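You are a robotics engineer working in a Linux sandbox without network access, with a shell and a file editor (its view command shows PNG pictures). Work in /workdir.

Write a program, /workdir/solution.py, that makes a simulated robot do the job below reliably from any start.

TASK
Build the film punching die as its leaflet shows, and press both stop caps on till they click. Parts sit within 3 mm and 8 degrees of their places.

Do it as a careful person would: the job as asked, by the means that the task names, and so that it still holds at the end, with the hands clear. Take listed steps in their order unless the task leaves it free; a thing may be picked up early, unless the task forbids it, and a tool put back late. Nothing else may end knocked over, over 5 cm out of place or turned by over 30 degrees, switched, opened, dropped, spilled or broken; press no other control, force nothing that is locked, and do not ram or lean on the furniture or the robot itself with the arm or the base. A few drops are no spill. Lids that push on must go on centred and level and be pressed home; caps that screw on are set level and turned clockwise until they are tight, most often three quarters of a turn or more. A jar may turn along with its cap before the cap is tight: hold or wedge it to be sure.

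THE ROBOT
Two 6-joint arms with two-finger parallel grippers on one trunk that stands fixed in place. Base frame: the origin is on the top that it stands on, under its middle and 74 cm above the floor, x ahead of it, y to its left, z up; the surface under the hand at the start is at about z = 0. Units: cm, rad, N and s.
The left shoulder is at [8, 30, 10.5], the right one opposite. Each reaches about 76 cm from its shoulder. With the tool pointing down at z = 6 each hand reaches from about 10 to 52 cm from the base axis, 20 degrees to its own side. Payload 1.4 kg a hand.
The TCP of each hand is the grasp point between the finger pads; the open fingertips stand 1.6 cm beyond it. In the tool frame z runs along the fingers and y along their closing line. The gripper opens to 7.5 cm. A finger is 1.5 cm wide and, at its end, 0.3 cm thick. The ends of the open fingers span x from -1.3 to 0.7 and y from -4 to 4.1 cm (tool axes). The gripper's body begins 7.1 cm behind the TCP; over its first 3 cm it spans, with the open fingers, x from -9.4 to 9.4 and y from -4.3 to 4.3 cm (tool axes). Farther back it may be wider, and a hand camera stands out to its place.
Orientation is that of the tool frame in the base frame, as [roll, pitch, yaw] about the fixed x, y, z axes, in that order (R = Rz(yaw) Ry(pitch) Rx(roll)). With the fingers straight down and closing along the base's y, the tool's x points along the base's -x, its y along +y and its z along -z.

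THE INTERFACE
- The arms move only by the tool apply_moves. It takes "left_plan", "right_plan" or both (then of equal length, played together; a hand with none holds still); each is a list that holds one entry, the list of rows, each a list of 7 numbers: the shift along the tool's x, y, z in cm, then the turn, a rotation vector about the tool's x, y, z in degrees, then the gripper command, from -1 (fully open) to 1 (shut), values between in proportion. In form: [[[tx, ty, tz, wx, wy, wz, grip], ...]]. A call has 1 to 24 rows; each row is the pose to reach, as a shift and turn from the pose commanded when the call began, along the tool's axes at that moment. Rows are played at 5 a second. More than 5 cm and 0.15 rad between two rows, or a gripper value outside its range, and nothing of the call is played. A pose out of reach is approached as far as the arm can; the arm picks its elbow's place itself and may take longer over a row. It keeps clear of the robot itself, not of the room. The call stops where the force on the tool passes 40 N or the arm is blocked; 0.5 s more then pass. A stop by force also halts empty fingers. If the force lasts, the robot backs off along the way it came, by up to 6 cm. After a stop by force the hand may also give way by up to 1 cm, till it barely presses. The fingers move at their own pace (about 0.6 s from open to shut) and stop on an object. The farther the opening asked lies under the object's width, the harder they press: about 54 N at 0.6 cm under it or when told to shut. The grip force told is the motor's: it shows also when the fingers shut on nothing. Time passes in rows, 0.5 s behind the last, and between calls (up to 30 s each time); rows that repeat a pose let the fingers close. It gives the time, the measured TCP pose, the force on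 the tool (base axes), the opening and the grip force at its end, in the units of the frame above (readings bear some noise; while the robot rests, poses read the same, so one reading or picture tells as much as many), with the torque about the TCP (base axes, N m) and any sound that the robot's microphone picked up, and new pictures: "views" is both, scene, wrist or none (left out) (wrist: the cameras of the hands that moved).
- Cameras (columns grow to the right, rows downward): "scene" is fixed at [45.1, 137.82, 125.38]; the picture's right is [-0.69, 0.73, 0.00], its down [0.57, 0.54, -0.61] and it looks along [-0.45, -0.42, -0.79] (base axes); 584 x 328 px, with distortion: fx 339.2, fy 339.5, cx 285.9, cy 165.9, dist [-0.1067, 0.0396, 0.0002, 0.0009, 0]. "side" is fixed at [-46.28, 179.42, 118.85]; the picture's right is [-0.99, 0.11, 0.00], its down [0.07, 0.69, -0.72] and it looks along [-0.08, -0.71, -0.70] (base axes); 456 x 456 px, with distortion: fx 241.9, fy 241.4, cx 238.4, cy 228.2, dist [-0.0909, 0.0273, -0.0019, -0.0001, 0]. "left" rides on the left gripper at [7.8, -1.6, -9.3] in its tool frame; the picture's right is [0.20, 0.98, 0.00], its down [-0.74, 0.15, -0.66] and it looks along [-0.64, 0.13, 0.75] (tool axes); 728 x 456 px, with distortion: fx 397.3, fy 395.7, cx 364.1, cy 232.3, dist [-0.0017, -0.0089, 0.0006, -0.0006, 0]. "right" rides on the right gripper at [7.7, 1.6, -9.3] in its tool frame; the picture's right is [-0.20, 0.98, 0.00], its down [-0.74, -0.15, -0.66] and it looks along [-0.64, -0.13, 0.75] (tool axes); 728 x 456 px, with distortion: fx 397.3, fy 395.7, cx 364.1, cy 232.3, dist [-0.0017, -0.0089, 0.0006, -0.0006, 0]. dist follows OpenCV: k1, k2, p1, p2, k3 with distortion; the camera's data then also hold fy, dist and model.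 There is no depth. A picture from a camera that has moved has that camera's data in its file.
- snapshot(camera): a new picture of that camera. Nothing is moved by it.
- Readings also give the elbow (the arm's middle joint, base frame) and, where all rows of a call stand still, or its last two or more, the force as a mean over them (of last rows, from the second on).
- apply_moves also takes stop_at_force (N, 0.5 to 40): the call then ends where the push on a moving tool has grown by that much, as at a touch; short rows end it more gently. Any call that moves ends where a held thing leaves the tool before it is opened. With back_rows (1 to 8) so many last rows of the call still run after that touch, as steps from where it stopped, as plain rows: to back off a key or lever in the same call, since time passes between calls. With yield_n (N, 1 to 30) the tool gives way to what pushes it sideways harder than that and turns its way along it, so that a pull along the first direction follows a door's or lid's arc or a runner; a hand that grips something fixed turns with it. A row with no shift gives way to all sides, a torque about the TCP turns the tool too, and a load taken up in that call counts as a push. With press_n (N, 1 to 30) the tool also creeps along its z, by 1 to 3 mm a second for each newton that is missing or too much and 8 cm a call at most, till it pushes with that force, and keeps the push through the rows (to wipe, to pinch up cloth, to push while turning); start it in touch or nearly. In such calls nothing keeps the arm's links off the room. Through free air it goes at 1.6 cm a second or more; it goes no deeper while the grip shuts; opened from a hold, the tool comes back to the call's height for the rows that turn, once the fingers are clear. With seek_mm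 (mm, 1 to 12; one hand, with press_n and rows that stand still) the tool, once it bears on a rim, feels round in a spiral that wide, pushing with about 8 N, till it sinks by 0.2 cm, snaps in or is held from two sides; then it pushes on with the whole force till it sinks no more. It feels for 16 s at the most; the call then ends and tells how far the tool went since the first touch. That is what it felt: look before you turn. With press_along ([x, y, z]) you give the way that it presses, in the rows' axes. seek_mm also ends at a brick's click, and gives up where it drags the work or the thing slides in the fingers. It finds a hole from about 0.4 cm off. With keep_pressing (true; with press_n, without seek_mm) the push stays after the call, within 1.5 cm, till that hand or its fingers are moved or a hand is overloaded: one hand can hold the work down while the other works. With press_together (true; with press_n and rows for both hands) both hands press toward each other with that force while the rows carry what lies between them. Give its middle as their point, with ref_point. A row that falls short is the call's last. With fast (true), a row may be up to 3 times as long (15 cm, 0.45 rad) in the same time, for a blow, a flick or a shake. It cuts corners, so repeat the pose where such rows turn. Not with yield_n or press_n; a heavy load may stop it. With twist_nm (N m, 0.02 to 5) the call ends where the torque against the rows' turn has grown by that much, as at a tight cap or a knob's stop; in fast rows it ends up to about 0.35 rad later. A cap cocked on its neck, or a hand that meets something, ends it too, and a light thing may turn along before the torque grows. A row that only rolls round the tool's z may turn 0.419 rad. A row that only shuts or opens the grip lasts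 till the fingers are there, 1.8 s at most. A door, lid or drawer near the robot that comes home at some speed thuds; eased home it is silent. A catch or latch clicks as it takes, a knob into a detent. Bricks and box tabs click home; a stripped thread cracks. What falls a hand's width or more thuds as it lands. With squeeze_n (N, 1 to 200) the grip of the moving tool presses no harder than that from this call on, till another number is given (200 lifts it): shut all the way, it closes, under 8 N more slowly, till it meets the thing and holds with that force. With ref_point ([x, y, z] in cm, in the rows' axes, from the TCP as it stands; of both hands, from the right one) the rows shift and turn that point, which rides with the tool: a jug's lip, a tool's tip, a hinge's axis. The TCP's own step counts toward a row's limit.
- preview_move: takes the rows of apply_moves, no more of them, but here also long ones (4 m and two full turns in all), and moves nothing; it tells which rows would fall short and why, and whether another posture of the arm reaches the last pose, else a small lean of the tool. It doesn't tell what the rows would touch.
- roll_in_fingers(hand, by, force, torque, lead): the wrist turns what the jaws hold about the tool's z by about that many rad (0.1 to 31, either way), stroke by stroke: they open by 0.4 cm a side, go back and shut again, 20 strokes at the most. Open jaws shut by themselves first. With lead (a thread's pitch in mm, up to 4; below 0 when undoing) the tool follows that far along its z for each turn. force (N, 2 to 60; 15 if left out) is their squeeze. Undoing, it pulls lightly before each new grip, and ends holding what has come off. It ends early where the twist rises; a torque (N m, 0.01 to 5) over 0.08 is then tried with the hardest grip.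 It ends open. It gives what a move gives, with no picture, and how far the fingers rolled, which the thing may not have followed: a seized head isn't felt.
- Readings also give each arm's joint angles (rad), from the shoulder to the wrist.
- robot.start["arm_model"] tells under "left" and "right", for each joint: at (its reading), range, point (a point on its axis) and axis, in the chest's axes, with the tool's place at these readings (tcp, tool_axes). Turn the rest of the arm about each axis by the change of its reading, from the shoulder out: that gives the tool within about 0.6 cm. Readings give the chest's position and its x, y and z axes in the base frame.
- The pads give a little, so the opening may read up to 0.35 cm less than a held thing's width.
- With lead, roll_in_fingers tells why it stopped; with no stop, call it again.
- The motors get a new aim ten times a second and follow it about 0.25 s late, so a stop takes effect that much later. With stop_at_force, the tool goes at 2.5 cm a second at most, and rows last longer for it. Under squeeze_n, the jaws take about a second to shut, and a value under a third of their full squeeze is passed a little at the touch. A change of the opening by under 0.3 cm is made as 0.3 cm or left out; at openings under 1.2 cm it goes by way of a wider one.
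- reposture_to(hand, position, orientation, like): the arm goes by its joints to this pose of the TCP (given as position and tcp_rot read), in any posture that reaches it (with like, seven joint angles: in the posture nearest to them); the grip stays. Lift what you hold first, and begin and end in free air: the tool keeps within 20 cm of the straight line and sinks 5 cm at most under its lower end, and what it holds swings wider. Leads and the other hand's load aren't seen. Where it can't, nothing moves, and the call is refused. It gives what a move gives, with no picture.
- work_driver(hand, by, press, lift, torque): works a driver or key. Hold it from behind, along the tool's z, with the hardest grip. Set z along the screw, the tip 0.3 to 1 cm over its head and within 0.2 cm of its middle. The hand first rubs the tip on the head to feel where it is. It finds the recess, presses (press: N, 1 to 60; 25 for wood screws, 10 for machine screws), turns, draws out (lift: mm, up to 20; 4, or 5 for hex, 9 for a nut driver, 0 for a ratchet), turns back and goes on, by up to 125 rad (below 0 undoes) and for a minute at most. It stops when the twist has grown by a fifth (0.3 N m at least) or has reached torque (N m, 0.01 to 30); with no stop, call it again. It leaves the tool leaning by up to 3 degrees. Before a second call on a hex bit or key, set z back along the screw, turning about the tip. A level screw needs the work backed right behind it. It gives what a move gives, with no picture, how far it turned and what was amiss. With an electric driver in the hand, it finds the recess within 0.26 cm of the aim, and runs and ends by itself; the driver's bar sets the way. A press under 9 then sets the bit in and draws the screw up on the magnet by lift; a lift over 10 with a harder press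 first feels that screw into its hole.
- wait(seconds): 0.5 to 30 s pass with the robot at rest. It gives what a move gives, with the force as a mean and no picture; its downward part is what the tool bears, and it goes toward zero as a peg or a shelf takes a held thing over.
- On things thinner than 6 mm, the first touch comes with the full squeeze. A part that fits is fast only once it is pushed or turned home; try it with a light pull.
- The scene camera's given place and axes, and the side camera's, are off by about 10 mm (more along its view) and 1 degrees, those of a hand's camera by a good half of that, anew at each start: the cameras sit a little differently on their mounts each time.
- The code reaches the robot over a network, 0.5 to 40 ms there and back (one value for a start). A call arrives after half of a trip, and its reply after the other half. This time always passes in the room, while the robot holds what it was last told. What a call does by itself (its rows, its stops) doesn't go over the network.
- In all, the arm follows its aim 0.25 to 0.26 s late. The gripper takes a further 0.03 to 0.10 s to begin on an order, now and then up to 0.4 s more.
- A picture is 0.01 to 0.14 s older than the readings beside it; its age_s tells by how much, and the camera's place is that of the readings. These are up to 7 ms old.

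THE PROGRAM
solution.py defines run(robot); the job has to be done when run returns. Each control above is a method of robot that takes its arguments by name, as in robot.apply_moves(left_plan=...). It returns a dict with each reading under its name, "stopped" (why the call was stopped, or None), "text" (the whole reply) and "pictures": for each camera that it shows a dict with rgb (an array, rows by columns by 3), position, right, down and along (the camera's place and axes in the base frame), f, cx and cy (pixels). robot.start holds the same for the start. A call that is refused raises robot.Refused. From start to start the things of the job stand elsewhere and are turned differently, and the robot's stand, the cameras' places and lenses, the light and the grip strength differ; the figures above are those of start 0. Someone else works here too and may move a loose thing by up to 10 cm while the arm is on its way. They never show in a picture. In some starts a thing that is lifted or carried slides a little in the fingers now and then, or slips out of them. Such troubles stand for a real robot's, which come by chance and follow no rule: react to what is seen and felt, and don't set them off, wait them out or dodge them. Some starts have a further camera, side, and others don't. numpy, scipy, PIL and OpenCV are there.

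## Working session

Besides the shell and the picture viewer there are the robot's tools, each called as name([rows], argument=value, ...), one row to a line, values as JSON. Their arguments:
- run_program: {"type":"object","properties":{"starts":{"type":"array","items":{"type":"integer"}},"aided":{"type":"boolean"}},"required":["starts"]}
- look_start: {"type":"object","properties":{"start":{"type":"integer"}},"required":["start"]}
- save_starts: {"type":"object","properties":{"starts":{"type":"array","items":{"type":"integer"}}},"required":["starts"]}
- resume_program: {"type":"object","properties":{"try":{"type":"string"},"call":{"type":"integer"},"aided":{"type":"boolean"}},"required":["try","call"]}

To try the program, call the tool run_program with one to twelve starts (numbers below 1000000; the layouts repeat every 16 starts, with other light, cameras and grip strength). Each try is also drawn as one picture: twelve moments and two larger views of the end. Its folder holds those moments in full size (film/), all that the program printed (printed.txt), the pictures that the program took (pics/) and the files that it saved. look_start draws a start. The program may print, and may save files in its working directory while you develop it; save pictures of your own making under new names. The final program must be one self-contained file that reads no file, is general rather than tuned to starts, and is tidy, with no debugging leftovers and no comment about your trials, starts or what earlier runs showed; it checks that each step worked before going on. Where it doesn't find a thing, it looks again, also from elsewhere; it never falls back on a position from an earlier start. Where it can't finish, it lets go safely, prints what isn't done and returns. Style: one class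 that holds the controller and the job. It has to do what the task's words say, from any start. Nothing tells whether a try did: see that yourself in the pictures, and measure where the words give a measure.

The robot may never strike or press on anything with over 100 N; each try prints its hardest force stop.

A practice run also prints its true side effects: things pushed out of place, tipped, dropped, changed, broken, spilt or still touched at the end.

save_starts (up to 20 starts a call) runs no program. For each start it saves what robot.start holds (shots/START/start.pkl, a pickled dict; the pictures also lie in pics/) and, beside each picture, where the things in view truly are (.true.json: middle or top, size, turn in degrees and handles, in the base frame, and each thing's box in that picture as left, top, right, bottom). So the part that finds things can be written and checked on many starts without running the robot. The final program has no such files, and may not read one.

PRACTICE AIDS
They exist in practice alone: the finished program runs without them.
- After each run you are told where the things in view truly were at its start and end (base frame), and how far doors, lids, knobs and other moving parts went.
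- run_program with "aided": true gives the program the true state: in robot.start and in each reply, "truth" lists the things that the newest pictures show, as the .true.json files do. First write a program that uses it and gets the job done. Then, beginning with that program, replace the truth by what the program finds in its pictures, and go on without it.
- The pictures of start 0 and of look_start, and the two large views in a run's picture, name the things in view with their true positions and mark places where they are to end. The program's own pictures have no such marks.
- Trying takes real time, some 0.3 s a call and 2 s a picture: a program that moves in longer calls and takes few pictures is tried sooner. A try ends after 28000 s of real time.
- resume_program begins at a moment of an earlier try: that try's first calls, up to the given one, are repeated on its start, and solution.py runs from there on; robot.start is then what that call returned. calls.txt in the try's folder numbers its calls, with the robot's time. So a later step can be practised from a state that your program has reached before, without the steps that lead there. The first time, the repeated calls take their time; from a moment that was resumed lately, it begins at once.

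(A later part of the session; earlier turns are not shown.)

```bash
cd /workdir; cat src/f_plan.py; cat dbg.py; ls runs | tail -15
```

```text
    def missing(self, name):
        return len(self.named(name)) - len(self.named(name, "lost")) < PARTS.count(name)

    def blanks_near(self, place):
        return sum(norm(blank - place[:2]) < 1.5 for blank in self.blanks)

    def find_parts(self, views, leeway=0.0):
        """Adds the missing parts that the views show standing."""
        wanted = list(filter(self.missing, dict.fromkeys(PARTS)))
        self.spot_marks(views, [name for name in wanted if name in MARKS])
        offers = [(merit - 0.15 * self.blanks_near(pose[:, 3]), name, pose) for name in wanted if name not in MARKS for merit, pose in self.candidates(name, views)]
        for merit, name, pose in sorted(offers, key=lambda offer: -offer[0]):
            least = (1.38 if KINDS[name].colour == "pale" else 1.15) - leeway
            if merit > least and self.missing(name) and self.clearance(pose[None, :3, 3] + 0.3 * UP, None) > 0.4:
                self.add_thing(name, pose)

    def find_changes(self, views):
        """Places on the bench or on a large thing where something lies that was not there at first, the clearest first."""
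        grid = new_grid((0, -80), (64, 80), 0.25)
        floors, layers = np.zeros(grid.size[::-1], np.float32), []
        present = [t for t in self.things if t.state not in ("held", "lost")]
        for thing in sorted((t for t in present if t.name in MARKS), key=lambda t: t.pose[2, 3] + t.kind.top):
            paint(grid, floors, thing.kind.outline, thing.pose, float(thing.pose[2, 3] + thing.kind.top))
        for view in (view for view in views if view.older):
            self.settle_view(view.older)
            layers.append((view, news_in(self.labelled(view)[0], self.labelled(view.older)[0])))
            for thing in (t for t in present if t.state == "seated" or t.set_down or t.name not in MARKS):
                pixels, seen = project(view, view.camera, carry(thing.pose, thing.kind.shape.corners))
                if seen.any():
                    hull = cv2.convexHull(np.rint(pixels).astype(np.int32))
                    cv2.polylines(cv2.fillConvexPoly(layers[-1][1], hull, (0, 0)), [hull], True, (0, 0), 9)
        chart, found = np.zeros_like(floors), []
        for z in np.unique(floors) if layers else ():
            total = sum(from_above(view, view.camera, layer, grid, z + 0.6) for view, layer in layers)
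            chart = np.where(floors == z, total[..., 0] / np.maximum(total[..., 1], 1.5), chart)
        chart = cv2.GaussianBlur(chart, (0, 0), 0.6 / grid.cell)
        while chart.max() > 0.2:
            patches = cv2.connectedComponents((chart > chart.max() / 2).astype(np.uint8))[1]
            patch = patches == patches.flat[chart.argmax()]
            row, column = np.argwhere(patch).mean(0)
            place = np.r_[grid.low + grid.cell * np.array([column, row]), np.median(floors[patch])]
            if self.over_clutter(place) > 0:
                found.append((chart.max() / 2 ** self.blanks_near(place), place))
            chart[cv2.dilate(patch.astype(np.uint8), np.ones((9, 9))) > 0] = 0
        return [place for strength, place in sorted(found, key=lambda offer: -offer[0]) if strength > 0.2]

    def map_clutter(self, views):
        """Heights that the things which are not of this job may have: no higher than the lowest
        point through which bench is seen, and no steeper than a leaflet on its stand."""
        grid = new_grid((-10, -90), (80, 90), 0.5)
        sights = [self.labelled(view) for view in views]

        def bench_through(z):
            seen = sum(from_above(view, camera, (view.labels == 1).astype(np.float32), grid, z) for view, camera in sights)
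            return cv2.morphologyEx((seen > 0.8).astype(np.uint8), cv2.MORPH_OPEN, np.ones((2, 2)))

        free = bench_through(0)
        for thing in self.things:
            paint(grid, free, thing.kind.outline + 2.5 * unit(thing.kind.outline), thing.pose, 1)
        free = cv2.morphologyEx(free, cv2.MORPH_CLOSE, np.ones((4, 4)))
        inland = grid.cell * cv2.distanceTransform(1 - free, cv2.DIST_L2, 5)
        grid.heights = np.where(free, -9, np.minimum(1.5 + 2 * inland, 27)).astype(np.float32)
        for z in (9, 7, 5, 3):
            grid.heights[(bench_through(z) > 0) & (grid.heights > z)] = z
        self.clutter = grid

    # ------------------------------------------------------------ planning

    def over_clutter(self, points):
        cells = np.clip(np.rint((points[..., :2] - self.clutter.low) / self.clutter.cell).astype(int), 0, np.array(self.clutter.size) - 1)
        return points[..., 2] - self.clutter.heights[cells[..., 1], cells[..., 0]]

    def clearance(self, points, without):
        """The least gap between each set of points and the known things."""
        gaps, middle = np.full(points.shape[:-1], 3.0), points.reshape(-1, 3).mean(0)
        for thing in self.things:
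            if thing is not without and thing.state not in ("held", "lost") and norm(thing.pose[:2, 3] - middle[:2]) < 28:
                low = points[..., 2] < carry(thing.pose, thing.kind.shape.corners)[:, 2].max() + 0.75
                gaps[low] = np.minimum(gaps[low], gap_to(thing.kind.shape, thing.pose, points[low]))
        return gaps.min(-1)

    def rate(self, arm, thing, grasps, pose, rise, slack, spot, allowed=True, keen=2.0):
        """For each grasp of a part at a pose, the tool's pose and a cost: low where the arm is at ease there and
        a rise higher, the wrist is clear, the fingers have room to open by the slack, and the camera sees the spot."""
        tools, openings = pose @ grasps.poses, np.minimum(grasps.widths + 2 * slack, 7.5)
        costs = np.where(allowed, grasps.costs + np.square(norm(tools[:, :2, 3] - arm.points[0, :2]) / 35), np.inf)
        chosen = np.flatnonzero(costs < np.inf)
        joints, miss = joints_for(arm, np.array([tools[chosen], shift(z=rise) @ tools[chosen]]))
        margin = np.minimum(joints - arm.low, arm.high - joints).min((0, 2))
        reached = (miss.max(0) < 0.05) & (margin > 0.04)
        costs[chosen] += np.where(reached, 0.1 / np.maximum(margin, 0.04), np.inf)
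        chosen = chosen[reached]
        if len(chosen):
            hands = {opening: hand_points(opening) for opening in set(openings)}
            points = np.array([carry(tools[k], hands[openings[k]]) for k in chosen])
            over_bench = points[:, hands[openings[0]][:, 2] < -3, 2].min(-1)
            wrists = forward(arm, joints[0, reached] + arm.errors[:6])[2]
            points = np.concatenate([points, wrists[:, 3, None] + WRIST, wrists[:, 4, None] + WRIST], 1)
            gap = np.minimum(self.clearance(points, thing), 4 * over_bench - 1)
            costs[chosen] += np.where(gap > 0.12, 0.6 / np.maximum(gap, 0.12), np.inf) + np.maximum(0, 2 - self.over_clutter(points).min(-1))
            tall = [t for t in self.things if t is not thing and t.state in ("fixed", "seated") and norm(t.pose[:2, 3] - spot[:2]) < 16]
            ring = spot + np.c_[circle(0, 0, 0.5, 6), np.full(6, 0.1)]
            for k in chosen[costs[chosen] < np.inf] if tall else ():
                eye = (tools[k] @ arm.mount)[:3, 3] + UP * rise / 2
                costs[k] += keen * np.any([hidden(t.kind.shape, t.pose, eye, ring) for t in tall], 0).mean()
        costs += self.whim * self.random.random(len(costs))
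        return Bag(arm=arm, alike=grasps.alike, tools=tools, openings=openings, costs=costs, rises=np.full(len(costs), rise), tried=set(), spot=None, then=None)

    def rate_pick(self, arm, thing, pose):
        """Beside a small part the fingers first feel for the bench, where the hand has room down there."""
        grasps, spot = GRASPS[thing.name], pose[:3, 3] + UP * 0.7 * thing.kind.top
        rated = self.rate(arm, thing, grasps, pose, OVER_PARTS - grasps.height, 0.7, spot, keen=5)
        rated.feels = feels = np.zeros(len(rated.costs), bool)
        if (thing.on or thing).name not in MARKS:
            deep = self.rate(arm, thing, grasps, shift(z=0.15 - grasps.height) @ pose, OVER_PARTS - 0.15, 0.7, spot, keen=5)
            feels |= deep.costs < np.inf
            rated.costs = np.where(feels, deep.costs, rated.costs + 4)
            rated.tools[feels], rated.rises[feels] = deep.tools[feels], deep.rises[feels]
        return rated

    def rate_seat(self, arm, thing, pose, rise):
        """The wrist gives way under a firm push unless the hand is nearly upright."""
        grasps, spot = GRASPS[thing.name], pose[:3, 3] + UP * (rise if thing.name not in MARKS else 9)
        return self.rate(arm, thing, grasps, pose, rise + 0.8, 0.35, spot, (grasps.leans < 0.4) | (thing.name not in TIGHT))

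    def rate_spot(self, arm, thing, spot, righting=False):
        """Rates setting a part down on the bench, as it is or turned a quarter toward upright."""
        grasps, pose = GRASPS[thing.name], spot @ righted(thing.kind) if righting else spot
        rated = self.rate(arm, thing, grasps, pose, OVER_PARTS, 0.7, spot[:3, 3] + UP * 9, grasps.righting | (not righting))
        rated.spot, rated.then = pose, thing.kind.then if righting else thing.name
        return rated

    @staticmethod
    def way_down(arm, tool, rise):
        """Joint angles from the travel posture down to a tool pose: travel, overhead, a rise over it, there."""
        there = joints_for(arm, tool)[0]
        near = joints_for(arm, shift(z=rise) @ tool, there)[0]
        outward = (tool[:3, 3] - arm.points[0]) * (1, 1, 0)
        axis = np.cross(UP, unit(outward))
        place = (tool[:3, 3] + unit(outward) * max(0, 13 - norm(outward))) * (1, 1, 0) + UP * max(15.0, tool[2, 3] + rise + 1.5)
        joints, miss = joints_for(arm, np.array([frame(frame(-lean * axis)[:3, :3] @ tool[:3, :3], place) for lean in np.arange(0, 0.9, 0.05)]), near)
        overhead = joints[np.argmin(np.maximum(miss, 0.05) + 30 * np.maximum(0, np.maximum(arm.low - joints, joints - arm.high).max(-1) + 0.03))]
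        travel = np.r_[min(overhead[0], 1.05), TRAVEL, np.clip(overhead[5], -1.9, 1.9)]
        return [travel, np.clip(overhead, arm.low + 0.03, arm.high - 0.03), near, there]

    def passable(self, rated, k):
        """Whether the arm gets to a grasp without meeting itself; with little room to spare, it costs more."""
        if k in rated.tried:
            return True
        rated.tried.add(k)
        arm, tool = rated.arm, rated.tools[k]
        self.make_way(arm)
        stops = [arm.aim] + self.way_down(arm, tool, rated.rises[k])
        path = [joints for a, b, count in zip(stops, stops[1:], (6, 4, 6, 2)) for joints in np.linspace(a, b, count + 1)[1:]]
        for room, more in ((1.2, 2.5), (0.4, np.inf)):
            around = joints_for(arm, np.array([shift(x, y, -room / 2) @ tool for x, y in circle(0, 0, room, 6)]), stops[-1])[0]
            if "short" not in self.robot.preview_move(**self.rows(arm, path + list(around), grip_for(rated.openings[k])))["text"]:
                return room > 1
            rated.costs[k] += more
        return False

    def best_pair(self, pairs, checked=True):
        """Of rated picks and places, the cheapest two that one grasp joins."""
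        while pairs:
            totals = np.array([np.where(place.alike, pick.costs[:, None] + place.costs, np.inf) for pick, place in pairs])
            which, i, j = np.unravel_index(totals.argmin(), totals.shape)
            pick, place = pairs[which]
            if totals.min() == np.inf:
                break
            if not checked or self.passable(pick, i) and self.passable(place, j):
                return Bag(arm=pick.arm, cost=totals.min(), grasp=i, pick=pick, place=place, regrasp=j)
        return None

    def free_spots(self, thing, righting=False):
        """Poses in which a part can be set down on the bench, with room round it. Righting needs the arm stretched further."""
        base, turns = self.base.pose, 1 if righting else thing.kind.turns
        outline = circle(0, 0, 3.0) if righting else thing.kind.outline + 1.0 * unit(thing.kind.outline)
        rim = np.c_[outline, np.full(len(outline), 0.3)]
        rim = np.vstack([np.linspace(a, b, 1 + int(norm(b - a)), endpoint=False) for a, b in zip(rim, np.roll(rim, 1, 0))] + [[(0, 0, 0.3)]])
        yaws = np.arange(0, 2 * np.pi / turns, np.pi / 6) if turns else [0.0]
        hands = {min(self.arms.values(), key=lambda arm: norm(arm.points[0, :2] - pose[:2, 3])).hand for pose in (base, thing.pose)}
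        offers = []
        for x in np.arange(14, 47, 2.0):
            for y in base[1, 3] + np.arange(-36, 31, 2.0):
                poses = np.array([flat(x, y, yaw) for yaw in yaws])
                points = np.array([carry(pose, rim) for pose in poses])
                gaps = np.where(self.over_clutter(points).min(-1) > 0, self.clearance(points, thing), -1)
                strain = max(abs(norm(self.arms[hand].points[0, :2] - (x, y)) - (36 if righting else 28)) for hand in hands)
                if gaps.max() > 0.5:
                    offers.append((strain / 6 - gaps.mean(), poses[gaps > 0.5]))
        spots = []
        for _, poses in sorted(offers, key=lambda offer: offer[0]):
            if len(spots) < (10 if righting else 6) and all(norm(poses[0, :2, 3] - other[0, :2, 3]) > 5 for other in spots):
                spots.append(poses)
        return [pose for poses in spots for pose in poses]

    def plan(self, thing, seat, rise):
        """How to bring a part to its seat (a fallen one: to a spot where it is righted), or where no grasp
        does that well, to a spot on the bench from which one does."""
        def pairs_from(pose):
            picks = {hand: self.rate_pick(arm, thing, pose) for hand, arm in self.arms.items()}
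            return [(picks[place.arm.hand], place) for place in places], picks.values()

        places = []
        spots = self.free_spots(thing, True) if thing.kind.then else None
        for arm in self.arms.values():
            rated = [self.rate_seat(arm, thing, seat, rise)] if spots is None else [self.rate_spot(arm, thing, spot, True) for spot in spots]
            places += sorted(rated, key=lambda place: place.costs.min())[:8]
        pairs, picks = pairs_from(thing.pose)
        direct = self.best_pair(pairs)
        if direct and (thing.set_down or thing.on or thing.kind.then
                       or direct.cost < min(pick.costs.min() for pick in picks) + min(place.costs.min() for place in places) + REGRASP_COST):
            return direct
        ways = [Bag(there=[(pick, self.rate_spot(pick.arm, thing, spot)) for pick in picks if pick.costs.min() < np.inf], onward=pairs_from(spot)[0])
                for spot in self.free_spots(thing)]

        def cost(way, checked=False):
            legs = [self.best_pair(pairs, checked) for pairs in (way.there, way.onward)]
            return sum(leg.cost for leg in legs) if all(legs) else np.inf

        while ways:
            way = min(ways, key=cost)
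            hoped = cost(way)
            if not hoped < (direct.cost + REGRASP_COST / 2 if direct else np.inf):
                break
            if cost(way, True) <= hoped:
                return self.best_pair(way.there)
        return direct
"""dev hooks: logging, overlays, checkpoints"""
import sys,os,pickle,time; sys.path.insert(0,'/workdir')
from lib import *
import lib
from rec import *
np.set_printoptions(precision=2,suppress=True,linewidth=200)
LOG=[None];ROB=[None];T0=time.time()
def log(*a):
    if LOG[0] is None: LOG[0]=open('log.txt','w')
    print('[%d]'%ROB[0].n,*a,file=LOG[0],flush=True)
class Abort(BaseException): pass
NSET=[0,4]
def draw(view,cam,movers,blockers=[],scale=2,gamma=.8,im=None,col=(0,255,0)):
    if im is None:
        im=cv2.resize(np.ascontiguousarray(view.rgb[...,::-1]).clip(0,255).astype('u1'),None,fx=scale,fy=scale,interpolation=cv2.INTER_CUBIC)
        im=(255*(im/255.)**gamma).astype('u1')
    for sh,M in movers:
        P=carry(M,edge_samples(sh,carry(inv(M),cam[:3,3]))[0]);P=P[in_sight(view,cam,P,blockers,movers)]
        for p in project(view,cam,P)[0]: cv2.circle(im,tuple(np.round(((p+.5)*scale-.5)*16).astype(int)),12,col,-1,cv2.LINE_AA,4)
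    return im
def tw(x): return '(%.2f %.2f %.2f|%.1f %.1f %.1f)'%(*x[:3],*(x[3:]/DEG))
SHOW=[False];OV={}
_fit=lib.fit
def fit(sights,origin,spread,seed=0):
    f=_fit(sights,origin,spread,seed)
    if SHOW[0] and len(sights)==1:
        v,cam,mv,bl=sights[0];name=[k for k,K in KINDS.items() if K.shape is mv[0][0]]
        log('   fit',*name,tw(f.x),'%.2f/%d'%(f.share,f.count))
        n=ROB[0].n;im=OV.get(n);OV.clear();OV[n]=draw(v,cam,[(s,f.move@M) for s,M in mv],bl,im=im,col=(0,255,0) if im is None else (0,0,255))
        os.makedirs('ov',exist_ok=True);cv2.imwrite('ov/%04d.jpg'%n,OV[n],[1,92])
    return f
lib.fit=fit
def quiet(name):
    g=getattr(DieBuilder,name)
    def w(s,*a,**k):
        o=SHOW[0];SHOW[0]=False
        try: return g(s,*a,**k)
        finally: SHOW[0]=o
    setattr(DieBuilder,name,w)
for n in('survey','find_parts','measure_marks','candidates'): quiet(n)
_read=DieBuilder.read
SKIP=('left_','right_','chest','time_s','left joints','right joints','stops so far')
def read(s,r):
    _read(s,r)
    for l in r.get('text','').split('\n'):
        if l and not l.startswith(SKIP) and ROB[0] is not None: log('   >>',l.split('; the commanded')[0].replace('the force on the tool changed by as much as was asked','force'))
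DieBuilder.read=read
def checkpoint(B,name):
    r=B.robot;B.robot=None;rep=B.reply;B.reply=None;pickle.dump((ROB[0].n,B),open(f'ck_{name}.pkl','wb'));B.robot=r;B.reply=rep;log('CHECKPOINT',name)
def begin(robot,ck=None):
    robot=ROB[0]=Recorder(robot);SHOW[0]=True
    if ck is None: return DieBuilder(robot)
    robot.n,B=pickle.load(open(ck,'rb'));B.robot=robot
    for t in B.things: t.kind=KINDS[t.name]
    return B
TN={'dowel':'steel dowel','die plate':'black die plate','guide plate':'brass guide plate','spring':'yellow die spring','top plate':'red top plate','cap':'black stop cap'}
TRUTH=[None]
_look=DieBuilder.look
def look(s,arm):
    v=_look(s,arm);v.truth=TRUTH[0]=ROB[0].last.get('truth') if hasattr(ROB[0],'last') else None;return v
DieBuilder.look=look
def true_of(name,near=None):
    name=KINDS[name].part;c=[t for t in TRUTH[0] or [] if t['name']==TN.get(name,name)]
    if not c: return None
    return min(c,key=lambda t:norm(np.array(t['centre'][:2])-near[:2])) if near is not None else c[0]
def ts(name,near):
    t=true_of(name,near)
    return '' if t is None else 'TRUE %s yaw %s tilt %s'%(t['centre'],t.get('yaw'),t.get('tilt'))
def wrap(name,before=None,after=None):
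    g=getattr(DieBuilder,name,None)
    if g is None: return
    def w(s,*a,**k):
        if before: before(s,*a,**k)
        try: r=g(s,*a,**k)
        except Setback as e:
            if not hasattr(e,'told'):
                e.told=1;log('SETBACK',e);NSET[0]+=1
                if NSET[0]>=NSET[1]: raise Abort()
            raise
        if after: after(s,r,*a,**k)
        return r
    setattr(DieBuilder,name,w)
def _inst(s,name,seat,rise):
    SHOW[0]=True
    k=[i for i,st in enumerate(STEPS) if st[1] is seat][0];checkpoint(s,k);log('STEP',k,name,'t=%.0f real %.0f'%(ROB[0].time,time.time()-T0))
wrap('install',_inst)
def _plan(s,p,th,*a):
    if p is None: return log('PLAN none')
    g=GRASPS[th.name].poses[p.grasp]
    log('PLAN',th.name,th.pose[:2,3],p.arm.hand,'cost %.1f'%p.cost,'pitch %.2f'%-np.arcsin(g[2,0]),'grasp',p.grasp,p.regrasp,'STAGE %s %s'%(p.place.spot[:2,3],p.place.then) if p.place.spot is not None else '')
wrap('plan',None,_plan)
def _hold(s,arm): return tw(twist(arm.hold@GRASPS[arm.held.name].poses[arm.grasp]))
wrap('pick',None,lambda s,r,th,p:log('PICKED width %.2f'%p.arm.width,'hold',_hold(s,p.arm)))
wrap('press',None,lambda s,r,arm,tool,f,*a:log('  press',f,'dz %.2f'%(s.tool(arm)[2,3]-tool[2,3]),'F',arm.force))
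wrap('offset',None,lambda s,r,v,goal,*a:log('  offset',r,'hold',_hold(s,s.arms[v.hand]),ts(s.arms[v.hand].held.name,(v.tool@s.arms[v.hand].hold)[:3,3])))
wrap('enter',None,lambda s,r,*a:log('ENTERED'))
wrap('height_over_seat',None,lambda s,r,v,th:log('HEIGHT',th.name,r if r is None else round(r,2),ts(th.name,th.pose[:3,3])))
wrap('search',lambda s,*a:log('SEARCH',*a))
wrap('put_aside',lambda s,*a:log('PUT ASIDE'))
wrap('set_down',lambda s,*a:log('SET DOWN'))
wrap('tamp',lambda s,*a:log('TAMP'));wrap('seat');wrap('come_down');wrap('go_up')
wrap('find_parts',None,lambda s,r,v,*a:log('THINGS',[(t.name,t.state,t.pose[:2,3].round(1).tolist()) for t in s.things if not a or t.state=='loose' and t is s.things[-1]]))
def _id(s,r,name,place):
    SHOW[0]=True;t=s.things[-1];log('IDENTIFIED',place,*((t.name,t.pose[:2,3],'%.0f'%(yaw_of(t.pose)/DEG)) if r else ('nothing',)),ts(name,place))
wrap('identify',lambda s,*a:SHOW.__setitem__(0,False),_id)
wrap('find_changes',None,lambda s,r,v:log('CHANGES',r))

def go(robot,ck=None,first=0,most=4):
    NSET[1]=most;B=begin(robot,ck)
    if ck:
        B.take_stock=lambda:None;lib.STEPS=STEPS[first:]
    try: B.build()
    except Abort: print('aborted')
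    log('END t=%.0f real %.0f'%(ROB[0].time,time.time()-T0))
CASES=[]
def true_pose(B,name,near):
    """true pose of a part in the program's frame (upright parts: place only), by way of the base"""
    off=OFF[int(os.getcwd().split('start')[-1].split('_')[0])%16];real=flat(27.5,40.5+off)
    t=true_of(name,carry(real@inv(B.base.pose),near))
    return None if t is None else (carry(B.base.pose@inv(real),t['centre']),t)
OFF=[0,-30,-10,-30,-40,0,-20,-40,-40,-40,-10,-30,-10,-30,-40,-30]
def case(kind,B,v,**k):
    CASES.append(dict(kind=kind,n=ROB[0].n,hand=v.hand,mount=B.arms[v.hand].mount,tool=v.tool,opening=v.opening,joints=v.joints,**k))
def _c_off(s,r,v,goal,*a):
    A=s.arms[v.hand];case('hold',s,v,name=A.held.name,first=A.first,hold=A.hold,grasp=GRASPS[A.held.name].poses[A.grasp],true=true_pose(s,A.held.name,(v.tool@A.hold)[:3,3]),off=r)
wrap('offset',None,_c_off)
def _c_see(s,v):
    A=s.arms[v.hand]
    if getattr(A,'first_of',None) is not A.width or not hasattr(A,'first'): A.first,A.first_of=A.taken,A.width
wrap('see_hold',_c_see)
LASTV=[None]
wrap('look',None,lambda s,v,arm:LASTV.__setitem__(0,v))
def _c_h(s,r,arm,th):
    case('seated',s,LASTV[0],name=th.name,pose=th.pose,true=true_pose(s,th.name,th.pose[:3,3]),things=[(t.name,t.pose) for t in s.things if t is not th and t.state not in('lost','held')],r=r)
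wrap('height_over_seat',None,_c_h)
_go=go
def go(*a,**k):
    try: _go(*a,**k)
    finally: pickle.dump(CASES,open('cases.pkl','wb'))
032_start220
032_start223
032_start230
033_start225
033_start227
033_start228
033_start229
033_start231
033_start232
033_start233
033_start234
033_start235
033_start236
033_start237
033_start238
```

```bash
cd /workdir; cat lg; W=150 ./lg 033_start232 | awk '/STEP 9/{f=1} f' | cut -c1-170 | head -190
```

```text
#!/bin/bash
# lg RUN [pattern to drop]
grep -v -E "   fit|>> stopped.*: force|CHECKPOINT${2:+|$2}" runs/$1*/log.txt -h | cut -c1-${W:-170}
[454] STEP 9 top plate t=675 real 674
[457] PLAN top plate [43.8   5.19] left cost 5.0 pitch 0.17 grasp 3 3 
[472] PICKED width 4.77 hold (-0.01 0.00 -0.18|0.0 0.1 0.0)
[475]   offset [-0.04 -0.1   3.45] hold (0.04 0.04 -0.21|-0.0 0.3 0.0) TRUE [27.4, 5.7, 10.0] yaw -90.0 tilt 1
[479]   offset [-0.08 -0.02  3.14] hold (0.04 0.04 -0.21|-0.0 0.3 0.0) TRUE [27.5, 5.7, 9.7] yaw -90.0 tilt 0
[483]   offset [-0.07  0.    2.65] hold (0.04 0.04 -0.21|-0.0 0.3 0.0) TRUE [27.5, 5.7, 9.2] yaw -90.0 tilt 0
[486]   press 10 dz -1.86 F [-3.3  3.2 -2.9]
[487]   offset [0.18 0.04 0.53] hold (0.04 0.04 -0.21|-0.0 0.3 0.0) TRUE [27.5, 5.4, 8.5] yaw -90.0 tilt 14
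[487] ENTERED
[490]   press 10 dz 0.52 F [ 1.9 -1.3  1.6]
[491]   offset [0.35 0.04 0.51] hold (0.04 0.04 -0.21|-0.0 0.3 0.0) TRUE [27.5, 5.3, 8.5] yaw -90.0 tilt 14
[494] HEIGHT top plate None TRUE [27.5, 5.3, 8.5] yaw -90.0 tilt 14
[496] TAMP
[501] HEIGHT top plate -0.09 TRUE [27.5, 5.3, 8.5] yaw -90.0 tilt 14
[506]   press 12 dz -1.80 F [-2.8  3.5 -0.7]
[509] HEIGHT top plate -0.91 TRUE [35.6, 1.7, 0.6] yaw -92.0 tilt 0
[511] STEP 10 cap t=762 real 781
[513] PLAN cap [36.77  8.51] left cost 3.6 pitch 0.00 grasp 32 32 
[516] SETBACK the cap is not where it was seen
[521] PLAN cap [ 43.17 -22.19] right cost 6.4 pitch -0.17 grasp 146 162 
[532]   press 9 dz -0.06 F [-0.1  0.2  1. ]
[540] PICKED width 1.89 hold (0.16 0.00 0.08|-0.0 0.1 0.0)
[543]   offset [0.33 0.05 2.07] hold (0.15 -0.03 0.08|-0.0 0.1 -0.0) TRUE [27.5, 8.4, 10.2] yaw 38.0 tilt 1
[547]   offset [ 0.06 -0.16  1.98] hold (0.15 -0.04 0.08|0.0 0.1 -0.0) TRUE [27.2, 8.2, 10.0] yaw 38.0 tilt 3
[551]   offset [-0.1   0.08  1.4 ] hold (0.15 -0.03 0.08|0.0 0.1 0.0) TRUE [27.2, 8.4, 9.5] yaw 38.0 tilt 3
[555]   offset [-0.02  0.11  1.56] hold (0.14 -0.04 0.07|-0.0 0.1 -0.0) TRUE [27.3, 8.5, 9.7] yaw 38.0 tilt 2
[557]   press 10 dz 0.07 F [-1.8 -2.8 -1.3]
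[558]   offset [-0.11 -0.05  1.2 ] hold (0.14 -0.04 0.07|-0.0 0.1 -0.0) TRUE [27.2, 8.3, 9.4] yaw 38.0 tilt 1
[562]   offset [0.04 0.   1.75] hold (0.14 -0.04 0.07|-0.0 0.1 -0.0) TRUE [27.4, 8.3, 9.9] yaw 38.0 tilt 2
[564]   offset [ 0.01 -0.06  1.53] hold (0.14 -0.03 0.07|-0.0 0.1 -0.0) TRUE [27.3, 8.3, 9.7] yaw 38.0 tilt 2
[567]   press 10 dz -0.99 F [ 1.  -0.5  0.3]
[568]   offset [ 0.07 -0.02  0.08] hold (0.14 -0.04 0.07|-0.0 0.1 -0.0) TRUE [27.5, 8.3, 8.3] yaw 38.0 tilt 2
[568] ENTERED
[569]    >> heard: snap
[569]   press 20 dz -0.15 F [ 1.  -0.9  0.9]
[570]   offset [ 0.1   0.   -0.06] hold (0.12 -0.05 0.05|0.0 0.0 0.0) TRUE [27.5, 8.3, 8.2] yaw 38.0 tilt 1
[573] HEIGHT cap 0.12 TRUE [27.5, 8.3, 8.2] yaw 38.0 tilt 0
[575] STEP 11 cap t=848 real 860
[575] SEARCH cap 0
[587] CHANGES [array([35.13,  3.02,  0.  ]), array([ 42.7 , -34.88,   0.  ]), array([38.44,  2.12,  0.  ])]
[594] IDENTIFIED [35.13  3.02  0.  ] lying cap [34.16  2.55] -1 TRUE [39.6, 5.9, 0.9] yaw -34.0 tilt 0
[598] PLAN lying cap [34.16  2.55] left cost 5.1 pitch -0.17 grasp 2 2 STAGE [34.   29.14] lying cap
[610]   press 9 dz 2.12 F [-3.2  3.2  0. ]
[610] SETBACK the fingers do not get down beside the lying cap
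[613] PLAN none
[613] SEARCH cap 1
[639] CHANGES [array([35.02,  2.79,  0.  ]), array([ 42.46, -34.55,   0.  ]), array([38.41,  1.67,  0.  ]), array([38.11, -2.03,  0.  ])]
[645] IDENTIFIED [35.02  2.79  0.  ] nothing TRUE [39.6, 5.9, 0.9] yaw -34.0 tilt 0
[652] IDENTIFIED [ 42.46 -34.55   0.  ] lying cap [ 41.58 -34.84] 105 TRUE [39.6, 5.9, 0.9] yaw -34.0 tilt 0
[654] PLAN lying cap [ 41.58 -34.84] right cost 14.4 pitch -0.62 grasp 5 5 STAGE [16.   -5.86] cap
[665]   press 9 dz 0.77 F [-0.8  0.7  1.6]
[670] SETBACK the fingers did not get hold of the lying cap
[673] SEARCH cap 2
[701] CHANGES [array([35.1 ,  2.88,  0.  ])]
[708] IDENTIFIED [35.1   2.88  0.  ] lying cap [34.12  2.24] 0 TRUE [39.6, 5.9, 0.9] yaw -34.0 tilt 0
[712] PLAN lying cap [34.12  2.24] left cost 6.4 pitch -0.17 grasp 2 2 STAGE [32.   19.14] lying cap
[724]   press 9 dz 1.10 F [-0.4  0.3  2.1]
[730] SETBACK the hand does not get to its place
[732] PLAN none
[732] SEARCH cap 3
[759] CHANGES [array([35.08, -6.02,  0.  ]), array([34.89, 11.32,  0.  ])]
[764] IDENTIFIED [35.08 -6.02  0.  ] nothing TRUE [39.6, 5.9, 0.9] yaw -34.0 tilt 0
[771] IDENTIFIED [34.89 11.32  0.  ] nothing TRUE [39.6, 5.9, 0.9] yaw -34.0 tilt 0
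[771] THINGS [('cap', 'loose', [39.6, 6.8])]
[773] PLAN cap [39.58  6.84] left cost 6.5 pitch 0.00 grasp 40 104 
[784]   press 9 dz 0.94 F [-2.4  1.9  0.7]
[785]    >> stopped in row 2 (left hand): the force on the tool passed its limit at 40 N (the readings are from after the stop)
[792] PICKED width 1.86 hold (0.15 0.00 0.01|-0.0 0.1 -0.0)
[796]   offset [-0.88 -0.42  2.66] hold (0.15 0.00 0.01|-0.0 0.1 -0.0) TRUE [26.8, -7.4, 9.4] yaw 87.0 tilt 0
[800]   offset [-0.85 -0.67  2.25] hold (0.15 0.00 0.01|-0.0 0.1 -0.0) TRUE [27.2, -7.3, 9.4] yaw 86.0 tilt 0
[804]   offset [-0.38 -0.56  1.93] hold (0.15 0.00 0.01|-0.0 0.1 -0.0) TRUE [27.6, -7.2, 8.8] yaw 86.0 tilt 12
[808]   offset [-0.37 -0.32  1.86] hold (0.15 0.00 0.01|-0.0 0.1 -0.0) TRUE [27.6, -7.2, 8.8] yaw 86.0 tilt 12
[813]    >> heard: snap
[813]   press 10 dz 0.27 F [-1.  -0.2  0.7]
[814]   offset [-0.42 -0.78  1.28] hold (0.15 0.00 0.01|-0.0 0.1 0.0) TRUE [27.5, -7.3, 8.2] yaw 85.0 tilt 4
[822]   offset [-0.59 -0.49  1.38] hold (0.15 0.00 0.01|-0.0 0.1 0.0) TRUE [27.5, -7.3, 8.2] yaw 85.0 tilt 0
[826]   offset [-0.59 -0.5   1.39] hold (0.15 0.00 0.01|-0.0 0.1 0.0) TRUE [27.5, -7.3, 8.2] yaw 86.0 tilt 0
[830]   offset [-0.59 -0.41  1.37] hold (0.15 0.00 0.01|-0.0 0.1 0.0) TRUE [27.5, -7.3, 8.2] yaw 86.0 tilt 0
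[831]   press 10 dz 0.05 F [-3.7  6.  -3.5]
[832]   offset [-0.58 -0.51  1.4 ] hold (0.15 0.03 0.01|-0.0 0.1 0.0) TRUE [27.5, -7.3, 8.2] yaw 86.0 tilt 0
[838]   offset [-0.19 -0.57  1.72] hold (0.15 0.03 0.01|-0.0 0.1 0.0) TRUE [27.5, -7.3, 8.2] yaw 86.0 tilt 0
[842]   offset [-0.18 -0.65  1.57] hold (0.15 0.03 0.01|-0.0 0.1 0.0) TRUE [27.5, -7.3, 8.2] yaw 86.0 tilt 0
[846]   offset [-0.52 -0.65  1.19] hold (0.13 -0.12 -0.01|0.0 0.4 -0.0) TRUE [27.5, -7.3, 8.2] yaw 86.0 tilt 0
[847]   press 10 dz -0.19 F [-3.3  6.3 -4.2]
[848]   offset [-0.58 -0.59  1.21] hold (0.10 -0.18 -0.02|-0.0 0.5 -0.0) TRUE [27.5, -7.3, 8.2] yaw 86.0 tilt 0
[849]   press 26 dz 0.52 F [-1.   1.2  1.5]
[850]   offset [-0.47 -0.64  1.06] hold (0.05 -0.19 -0.06|-0.0 0.4 -0.0) TRUE [27.5, -7.3, 8.2] yaw 86.0 tilt 0
[856]   offset [-0.67 -0.72  1.34] hold (0.05 -0.19 -0.06|-0.0 0.4 -0.0) TRUE [27.5, -7.3, 8.2] yaw 87.0 tilt 0
[862]   offset [-0.62 -0.59  1.33] hold (0.11 -0.17 -0.02|0.0 0.4 -0.0) TRUE [27.5, -7.3, 8.2] yaw 87.0 tilt 0
[866]   offset [-0.62 -0.4   1.37] hold (0.11 -0.19 -0.02|-0.0 0.4 -0.0) TRUE [27.5, -7.3, 8.2] yaw 88.0 tilt 0
[867]   press 10 dz 0.08 F [-2.2  4.7 -4.2]
[868]   offset [-0.64 -0.84  1.33] hold (0.10 -0.19 -0.02|-0.0 0.5 -0.0) TRUE [27.5, -7.3, 8.2] yaw 88.0 tilt 0
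[876]   offset [-0.6  -0.53  1.33] hold (0.12 -0.13 -0.01|-0.0 0.4 -0.0) TRUE [27.5, -7.3, 8.2] yaw 87.0 tilt 0
[881]   offset [-0.59 -0.43  1.38] hold (0.12 -0.13 -0.01|-0.0 0.4 -0.0) TRUE [27.5, -7.3, 8.2] yaw 88.0 tilt 0
[887]   offset [-0.59 -0.59  1.39] hold (0.12 -0.13 -0.01|-0.0 0.4 -0.0) TRUE [27.5, -7.3, 8.2] yaw 88.0 tilt 0
[888]   press 10 dz 0.13 F [ 0.2  1.  -1. ]
[889]   offset [-0.59 -0.57  1.36] hold (0.12 -0.16 -0.01|-0.0 0.4 -0.0) TRUE [27.5, -7.3, 8.2] yaw 88.0 tilt 0
[895]   offset [-0.56 -0.27  1.42] hold (0.12 -0.16 -0.01|-0.0 0.4 -0.0) TRUE [27.5, -7.3, 8.2] yaw 87.0 tilt 0
[899]   offset [-0.55 -0.07  1.44] hold (0.12 -0.16 -0.01|-0.0 0.4 -0.0) TRUE [27.5, -7.3, 8.2] yaw 88.0 tilt 0
[903]   offset [-0.57 -0.34  1.4 ] hold (0.12 -0.16 -0.01|-0.0 0.4 -0.0) TRUE [27.5, -7.3, 8.2] yaw 88.0 tilt 0
[904]   press 10 dz 0.13 F [-0.7  1.4 -0.9]
[905]   offset [-0.57 -0.53  1.37] hold (0.12 -0.16 -0.01|-0.0 0.4 -0.0) TRUE [27.5, -7.3, 8.2] yaw 88.0 tilt 0
[911]   offset [-0.58 -0.27  1.38] hold (0.12 -0.17 -0.01|-0.0 0.4 -0.0) TRUE [27.5, -7.3, 8.2] yaw 88.0 tilt 0
[915]   offset [-0.58 -0.26  1.36] hold (0.12 -0.17 -0.01|-0.0 0.4 -0.0) TRUE [27.5, -7.3, 8.2] yaw 89.0 tilt 0
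[920] SETBACK the hand does not get to its place
[921]    >> stopped in row 9 (left hand): the held thing left the tool
[921] SETBACK the cap slipped out of the fingers
[923] SEARCH cap 0
[934] CHANGES [array([25.97, -2.72,  2.05]), array([24.95,  7.01,  2.05]), array([35.92, -6.17,  0.  ]), array([35.62, 11.05,  0.  ]), array([38.35, -
[939] IDENTIFIED [25.97 -2.72  2.05] nothing TRUE [27.5, -7.3, 8.2] yaw 90.0 tilt 0
[939] IDENTIFIED [24.95  7.01  2.05] nothing TRUE [27.5, 8.3, 8.2] yaw 38.0 tilt 0
[946] IDENTIFIED [35.92 -6.17  0.  ] nothing TRUE [27.5, -7.3, 8.2] yaw 90.0 tilt 0
[946] THINGS []
[946] SEARCH cap 1
[973] CHANGES [array([34.35,  1.97,  0.  ]), array([ 42.69, -34.62,   0.  ]), array([38.33,  2.29,  0.  ])]
[979] IDENTIFIED [34.35  1.97  0.  ] nothing 
[986] IDENTIFIED [ 42.69 -34.62   0.  ] lying cap [ 41.58 -34.37] 92 
[988] PLAN lying cap [ 41.58 -34.37] right cost 13.7 pitch -0.62 grasp 5 5 STAGE [16.   -5.86] cap
[997]   press 9 dz 0.69 F [-0.7  0.2 -0.2]
[1002] SETBACK the fingers did not get hold of the lying cap
[1002] END t=1610 real 1495
```

View /workdir/runs/033_start232/film.png

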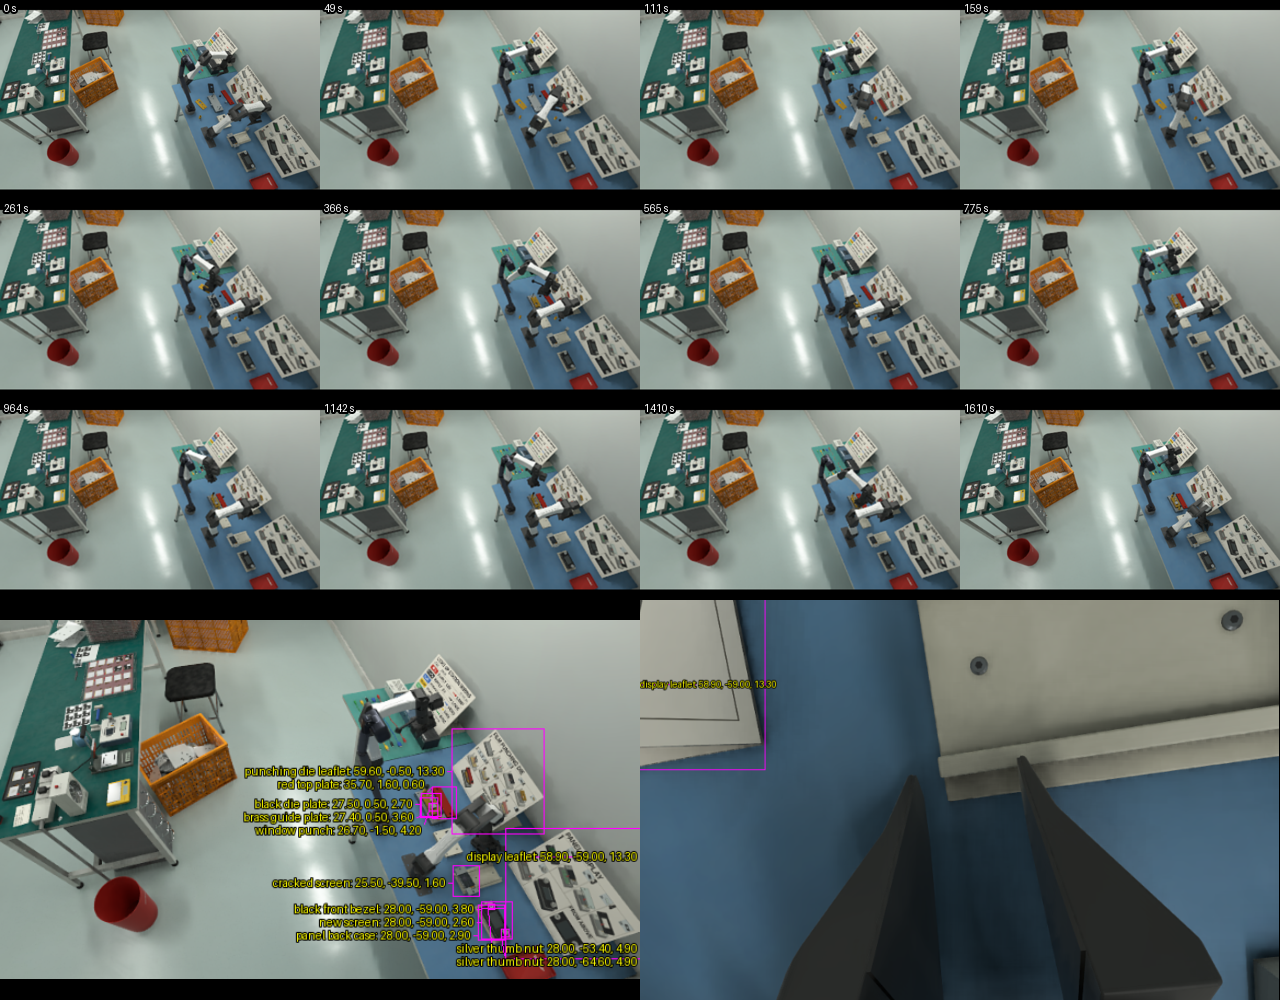

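```bash
cd /workdir; awk '/STEP 9/{f=1} /STEP 10/{f=0} f' runs/033_start232/log.txt | cut -c1-150 | head -70; grep -n "THINGS" runs/033_start232/log.txt | head -1 | cut -c1-600; cat runs/033_start232/printed.txt | head -60; ls runs/033_start232/ov | awk -F. '$1>454 && $1<512' | tr '\n' ' '
```

```text
[454] STEP 9 top plate t=675 real 674
[457] PLAN top plate [43.8   5.19] left cost 5.0 pitch 0.17 grasp 3 3 
[461]    fit top plate (-0.53 -0.51 0.57|0.1 0.2 0.3) 0.23/92
[461]    fit top plate (-0.18 1.80 -0.25|-0.4 0.2 -0.1) 0.61/107
[461]    fit top plate (0.43 -0.82 0.25|0.7 0.0 -0.8) 0.22/91
[461]    fit top plate (-0.06 0.23 -0.05|1.0 -1.3 -1.0) 0.25/89
[461]    fit top plate (0.24 -0.54 -0.34|-0.6 -1.3 -1.2) 0.17/91
[461]    fit top plate (-0.40 -0.76 -0.53|-0.3 0.4 -5.8) 0.21/78
[461]    fit top plate (0.64 -0.63 0.73|-0.6 -0.5 2.4) 0.21/97
[461]    fit top plate (-0.26 1.09 -0.24|-0.2 0.0 0.0) 0.58/108
[461]    fit top plate (0.01 1.30 -0.28|0.1 0.6 0.1) 0.57/103
[461]    fit top plate (0.24 -0.50 0.19|-0.0 1.5 -4.3) 0.22/87
[461]    fit top plate (-0.57 -0.78 0.44|-0.3 0.2 -3.0) 0.16/74
[461]    fit top plate (-0.14 -1.16 -0.58|-0.4 -1.1 -0.2) 0.38/76
[461]    fit top plate (0.47 -0.86 -0.12|-0.7 -1.1 -0.1) 0.36/78
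[461]    fit top plate (0.51 -0.93 -0.97|0.7 0.2 0.1) 0.35/79
[461]    fit top plate (-0.44 -1.13 -0.68|-0.4 0.2 -5.7) 0.22/80
[461]    fit top plate (0.12 -0.84 -0.08|-1.1 -0.4 -0.3) 0.21/98
[461]    fit top plate (-0.33 1.45 -0.27|0.0 0.4 0.0) 0.54/112
[464]    fit top plate (0.17 -0.02 0.01|-0.1 -0.3 0.1) 0.55/98
[468]    fit top plate (0.04 -0.10 0.07|0.0 0.1 -0.2) 0.58/100
[472] PICKED width 4.77 hold (-0.01 0.00 -0.18|0.0 0.1 0.0)
[475]    fit top plate (0.02 0.04 -0.05|-0.0 0.1 0.0) 0.58/100
[475]    fit top plate (0.05 0.03 -0.11|0.0 0.1 0.0) 0.59/100
[475]    fit top plate (-0.72 0.04 0.70|-0.0 -0.0 -0.0) 0.64/104
[475]    fit guide plate (-0.01 -0.00 0.00|0.0 -0.0 0.1) 1.00/18
[475]   offset [-0.04 -0.1   3.45] hold (0.04 0.04 -0.21|-0.0 0.3 0.0) TRUE [27.4, 5.7, 10.0] yaw -90.0 tilt 1
[479]    fit top plate (-0.05 0.04 0.01|-0.0 0.0 -0.1) 0.54/100
[479]    fit top plate (0.02 0.04 -0.05|-0.0 0.4 -0.0) 0.56/100
[479]    fit top plate (0.03 0.04 -0.06|-0.1 0.4 -0.1) 0.58/100
[479]    fit guide plate (0.00 0.00 -0.00|-0.0 0.0 -0.0) 1.00/17
[479]   offset [-0.08 -0.02  3.14] hold (0.04 0.04 -0.21|-0.0 0.3 0.0) TRUE [27.5, 5.7, 9.7] yaw -90.0 tilt 0
[483]    fit top plate (-0.14 0.04 0.08|0.0 -0.1 -0.0) 0.54/100
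[483]    fit top plate (0.25 0.04 -0.29|-0.0 0.4 -0.0) 0.55/98
[483]    fit top plate (-0.37 0.04 0.37|-0.0 0.3 -0.1) 0.54/103
[483]    fit guide plate (-0.02 0.00 0.00|0.0 -0.0 0.2) 1.00/16
[483]   offset [-0.07  0.    2.65] hold (0.04 0.04 -0.21|-0.0 0.3 0.0) TRUE [27.5, 5.7, 9.2] yaw -90.0 tilt 0
[484]    >> stopped in row 6 (left hand): force
[485]    >> stopped in row 17 (left hand): force
[486]    >> stopped in row 5 (left hand): force
[486]   press 10 dz -1.86 F [-3.3  3.2 -2.9]
[487]    fit top plate (-0.02 0.02 -0.02|0.0 0.0 0.0) 0.32/76
[487]    fit top plate (-0.22 -0.02 -0.41|-0.0 -0.8 -0.0) 0.33/87
[487]    fit top plate (-1.03 -0.03 -0.43|0.1 -2.5 0.0) 0.44/102
[487]    fit guide plate (-0.09 0.00 0.01|-0.0 0.1 -0.1) 0.91/38
[487]   offset [0.18 0.04 0.53] hold (0.04 0.04 -0.21|-0.0 0.3 0.0) TRUE [27.5, 5.4, 8.5] yaw -90.0 tilt 14
[487] ENTERED
[488]    >> stopped in row 5 (left hand): force
[489]    >> stopped in row 10 (left hand): force
[490]    >> stopped in row 14 (left hand): force
[490]   press 10 dz 0.52 F [ 1.9 -1.3  1.6]
[491]    fit top plate (0.01 0.02 0.00|0.0 0.0 0.0) 0.29/80
[491]    fit top plate (-0.19 -0.04 -0.13|-0.0 -4.0 -0.1) 0.40/100
[491]    fit top plate (0.22 -0.02 -1.03|-0.0 -1.9 -0.0) 0.42/96
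[491]    fit guide plate (-0.01 0.05 0.02|0.0 0.0 0.0) 0.93/35
[491]   offset [0.35 0.04 0.51] hold (0.04 0.04 -0.21|-0.0 0.3 0.0) TRUE [27.5, 5.3, 8.5] yaw -90.0 tilt 14
[494]    fit guide plate (-0.01 -0.00 -0.01|-0.1 -0.1 0.2) 0.90/49
[494]    fit top plate (0.01 -0.02 -0.08|0.6 0.4 1.0) 0.43/75
[494]    fit top plate (-0.00 -0.00 -0.53|-0.1 1.8 0.9) 0.45/74
[494]    fit top plate (-0.06 0.12 0.69|-0.0 -0.4 2.1) 0.39/98
[494]    fit top plate (0.56 -0.56 0.93|-0.9 0.5 2.0) 0.40/98
[494]    fit top plate (-0.39 -0.16 -0.01|0.6 2.4 -9.0) 0.40/85
[494]    fit top plate (-0.58 -0.70 -0.94|-1.2 0.4 1.1) 0.43/69
[494]    fit top plate (0.28 0.66 -0.56|-0.3 1.4 1.8) 0.43/74
[494]    fit top plate (-0.79 0.50 0.92|-0.9 0.8 1.8) 0.40/95
[494]    fit top plate (-0.75 -0.22 0.96|-1.0 1.1 1.7) 0.41/96
[494]    fit top plate (-0.47 -0.25 -0.43|1.7 1.1 0.5) 0.31/97
[494]    fit top plate (0.73 0.18 -0.51|0.1 -1.2 3.5) 0.33/80
[494]    fit top plate (-0.02 -0.31 1.37|-0.4 0.4 2.2) 0.41/86
[494]    fit top plate (1.13 0.53 0.71|-0.1 -0.3 2.0) 0.37/98
1:[28] THINGS [('guide plate', 'loose', [13.5, 4.0]), ('top plate', 'loose', [43.7, 5.2]), ('rack', 'fixed', [27.1, -19.4]), ('die plate', 'loose', [31.9, 20.4]), ('base', 'fixed', [27.6, 1.2]), ('dowel', 'loose', [24.4, -17.0]), ('dowel', 'loose', [24.6, -21.8]), ('square punch', 'loose', [38.2, -0.8]), ('pilot punch', 'loose', [22.2, -0.5]), ('spring', 'loose', [39.4, -19.6]), ('cap', 'loose', [43.2, -22.2]), ('cap', 'loose', [36.8, 8.5]), ('window punch', 'loose', [44.2, -32.9]), ('spring', 'loose', [6.5, -10.0])]
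Trying again: the cap is not where it was seen.
Trying again: the fingers do not get down beside the lying cap.
Trying again: no grasp reaches the lying cap.
Trying again: the fingers did not get hold of the lying cap.
Trying again: the hand does not get to its place.
Trying again: no grasp reaches the lying cap.
Trying again: the hand does not get to its place.
Trying again: the cap slipped out of the fingers.
aborted
0461.jpg 0464.jpg 0468.jpg 0475.jpg 0479.jpg 0483.jpg 0487.jpg 0491.jpg 0494.jpg 0501.jpg 0509.jpg 
```

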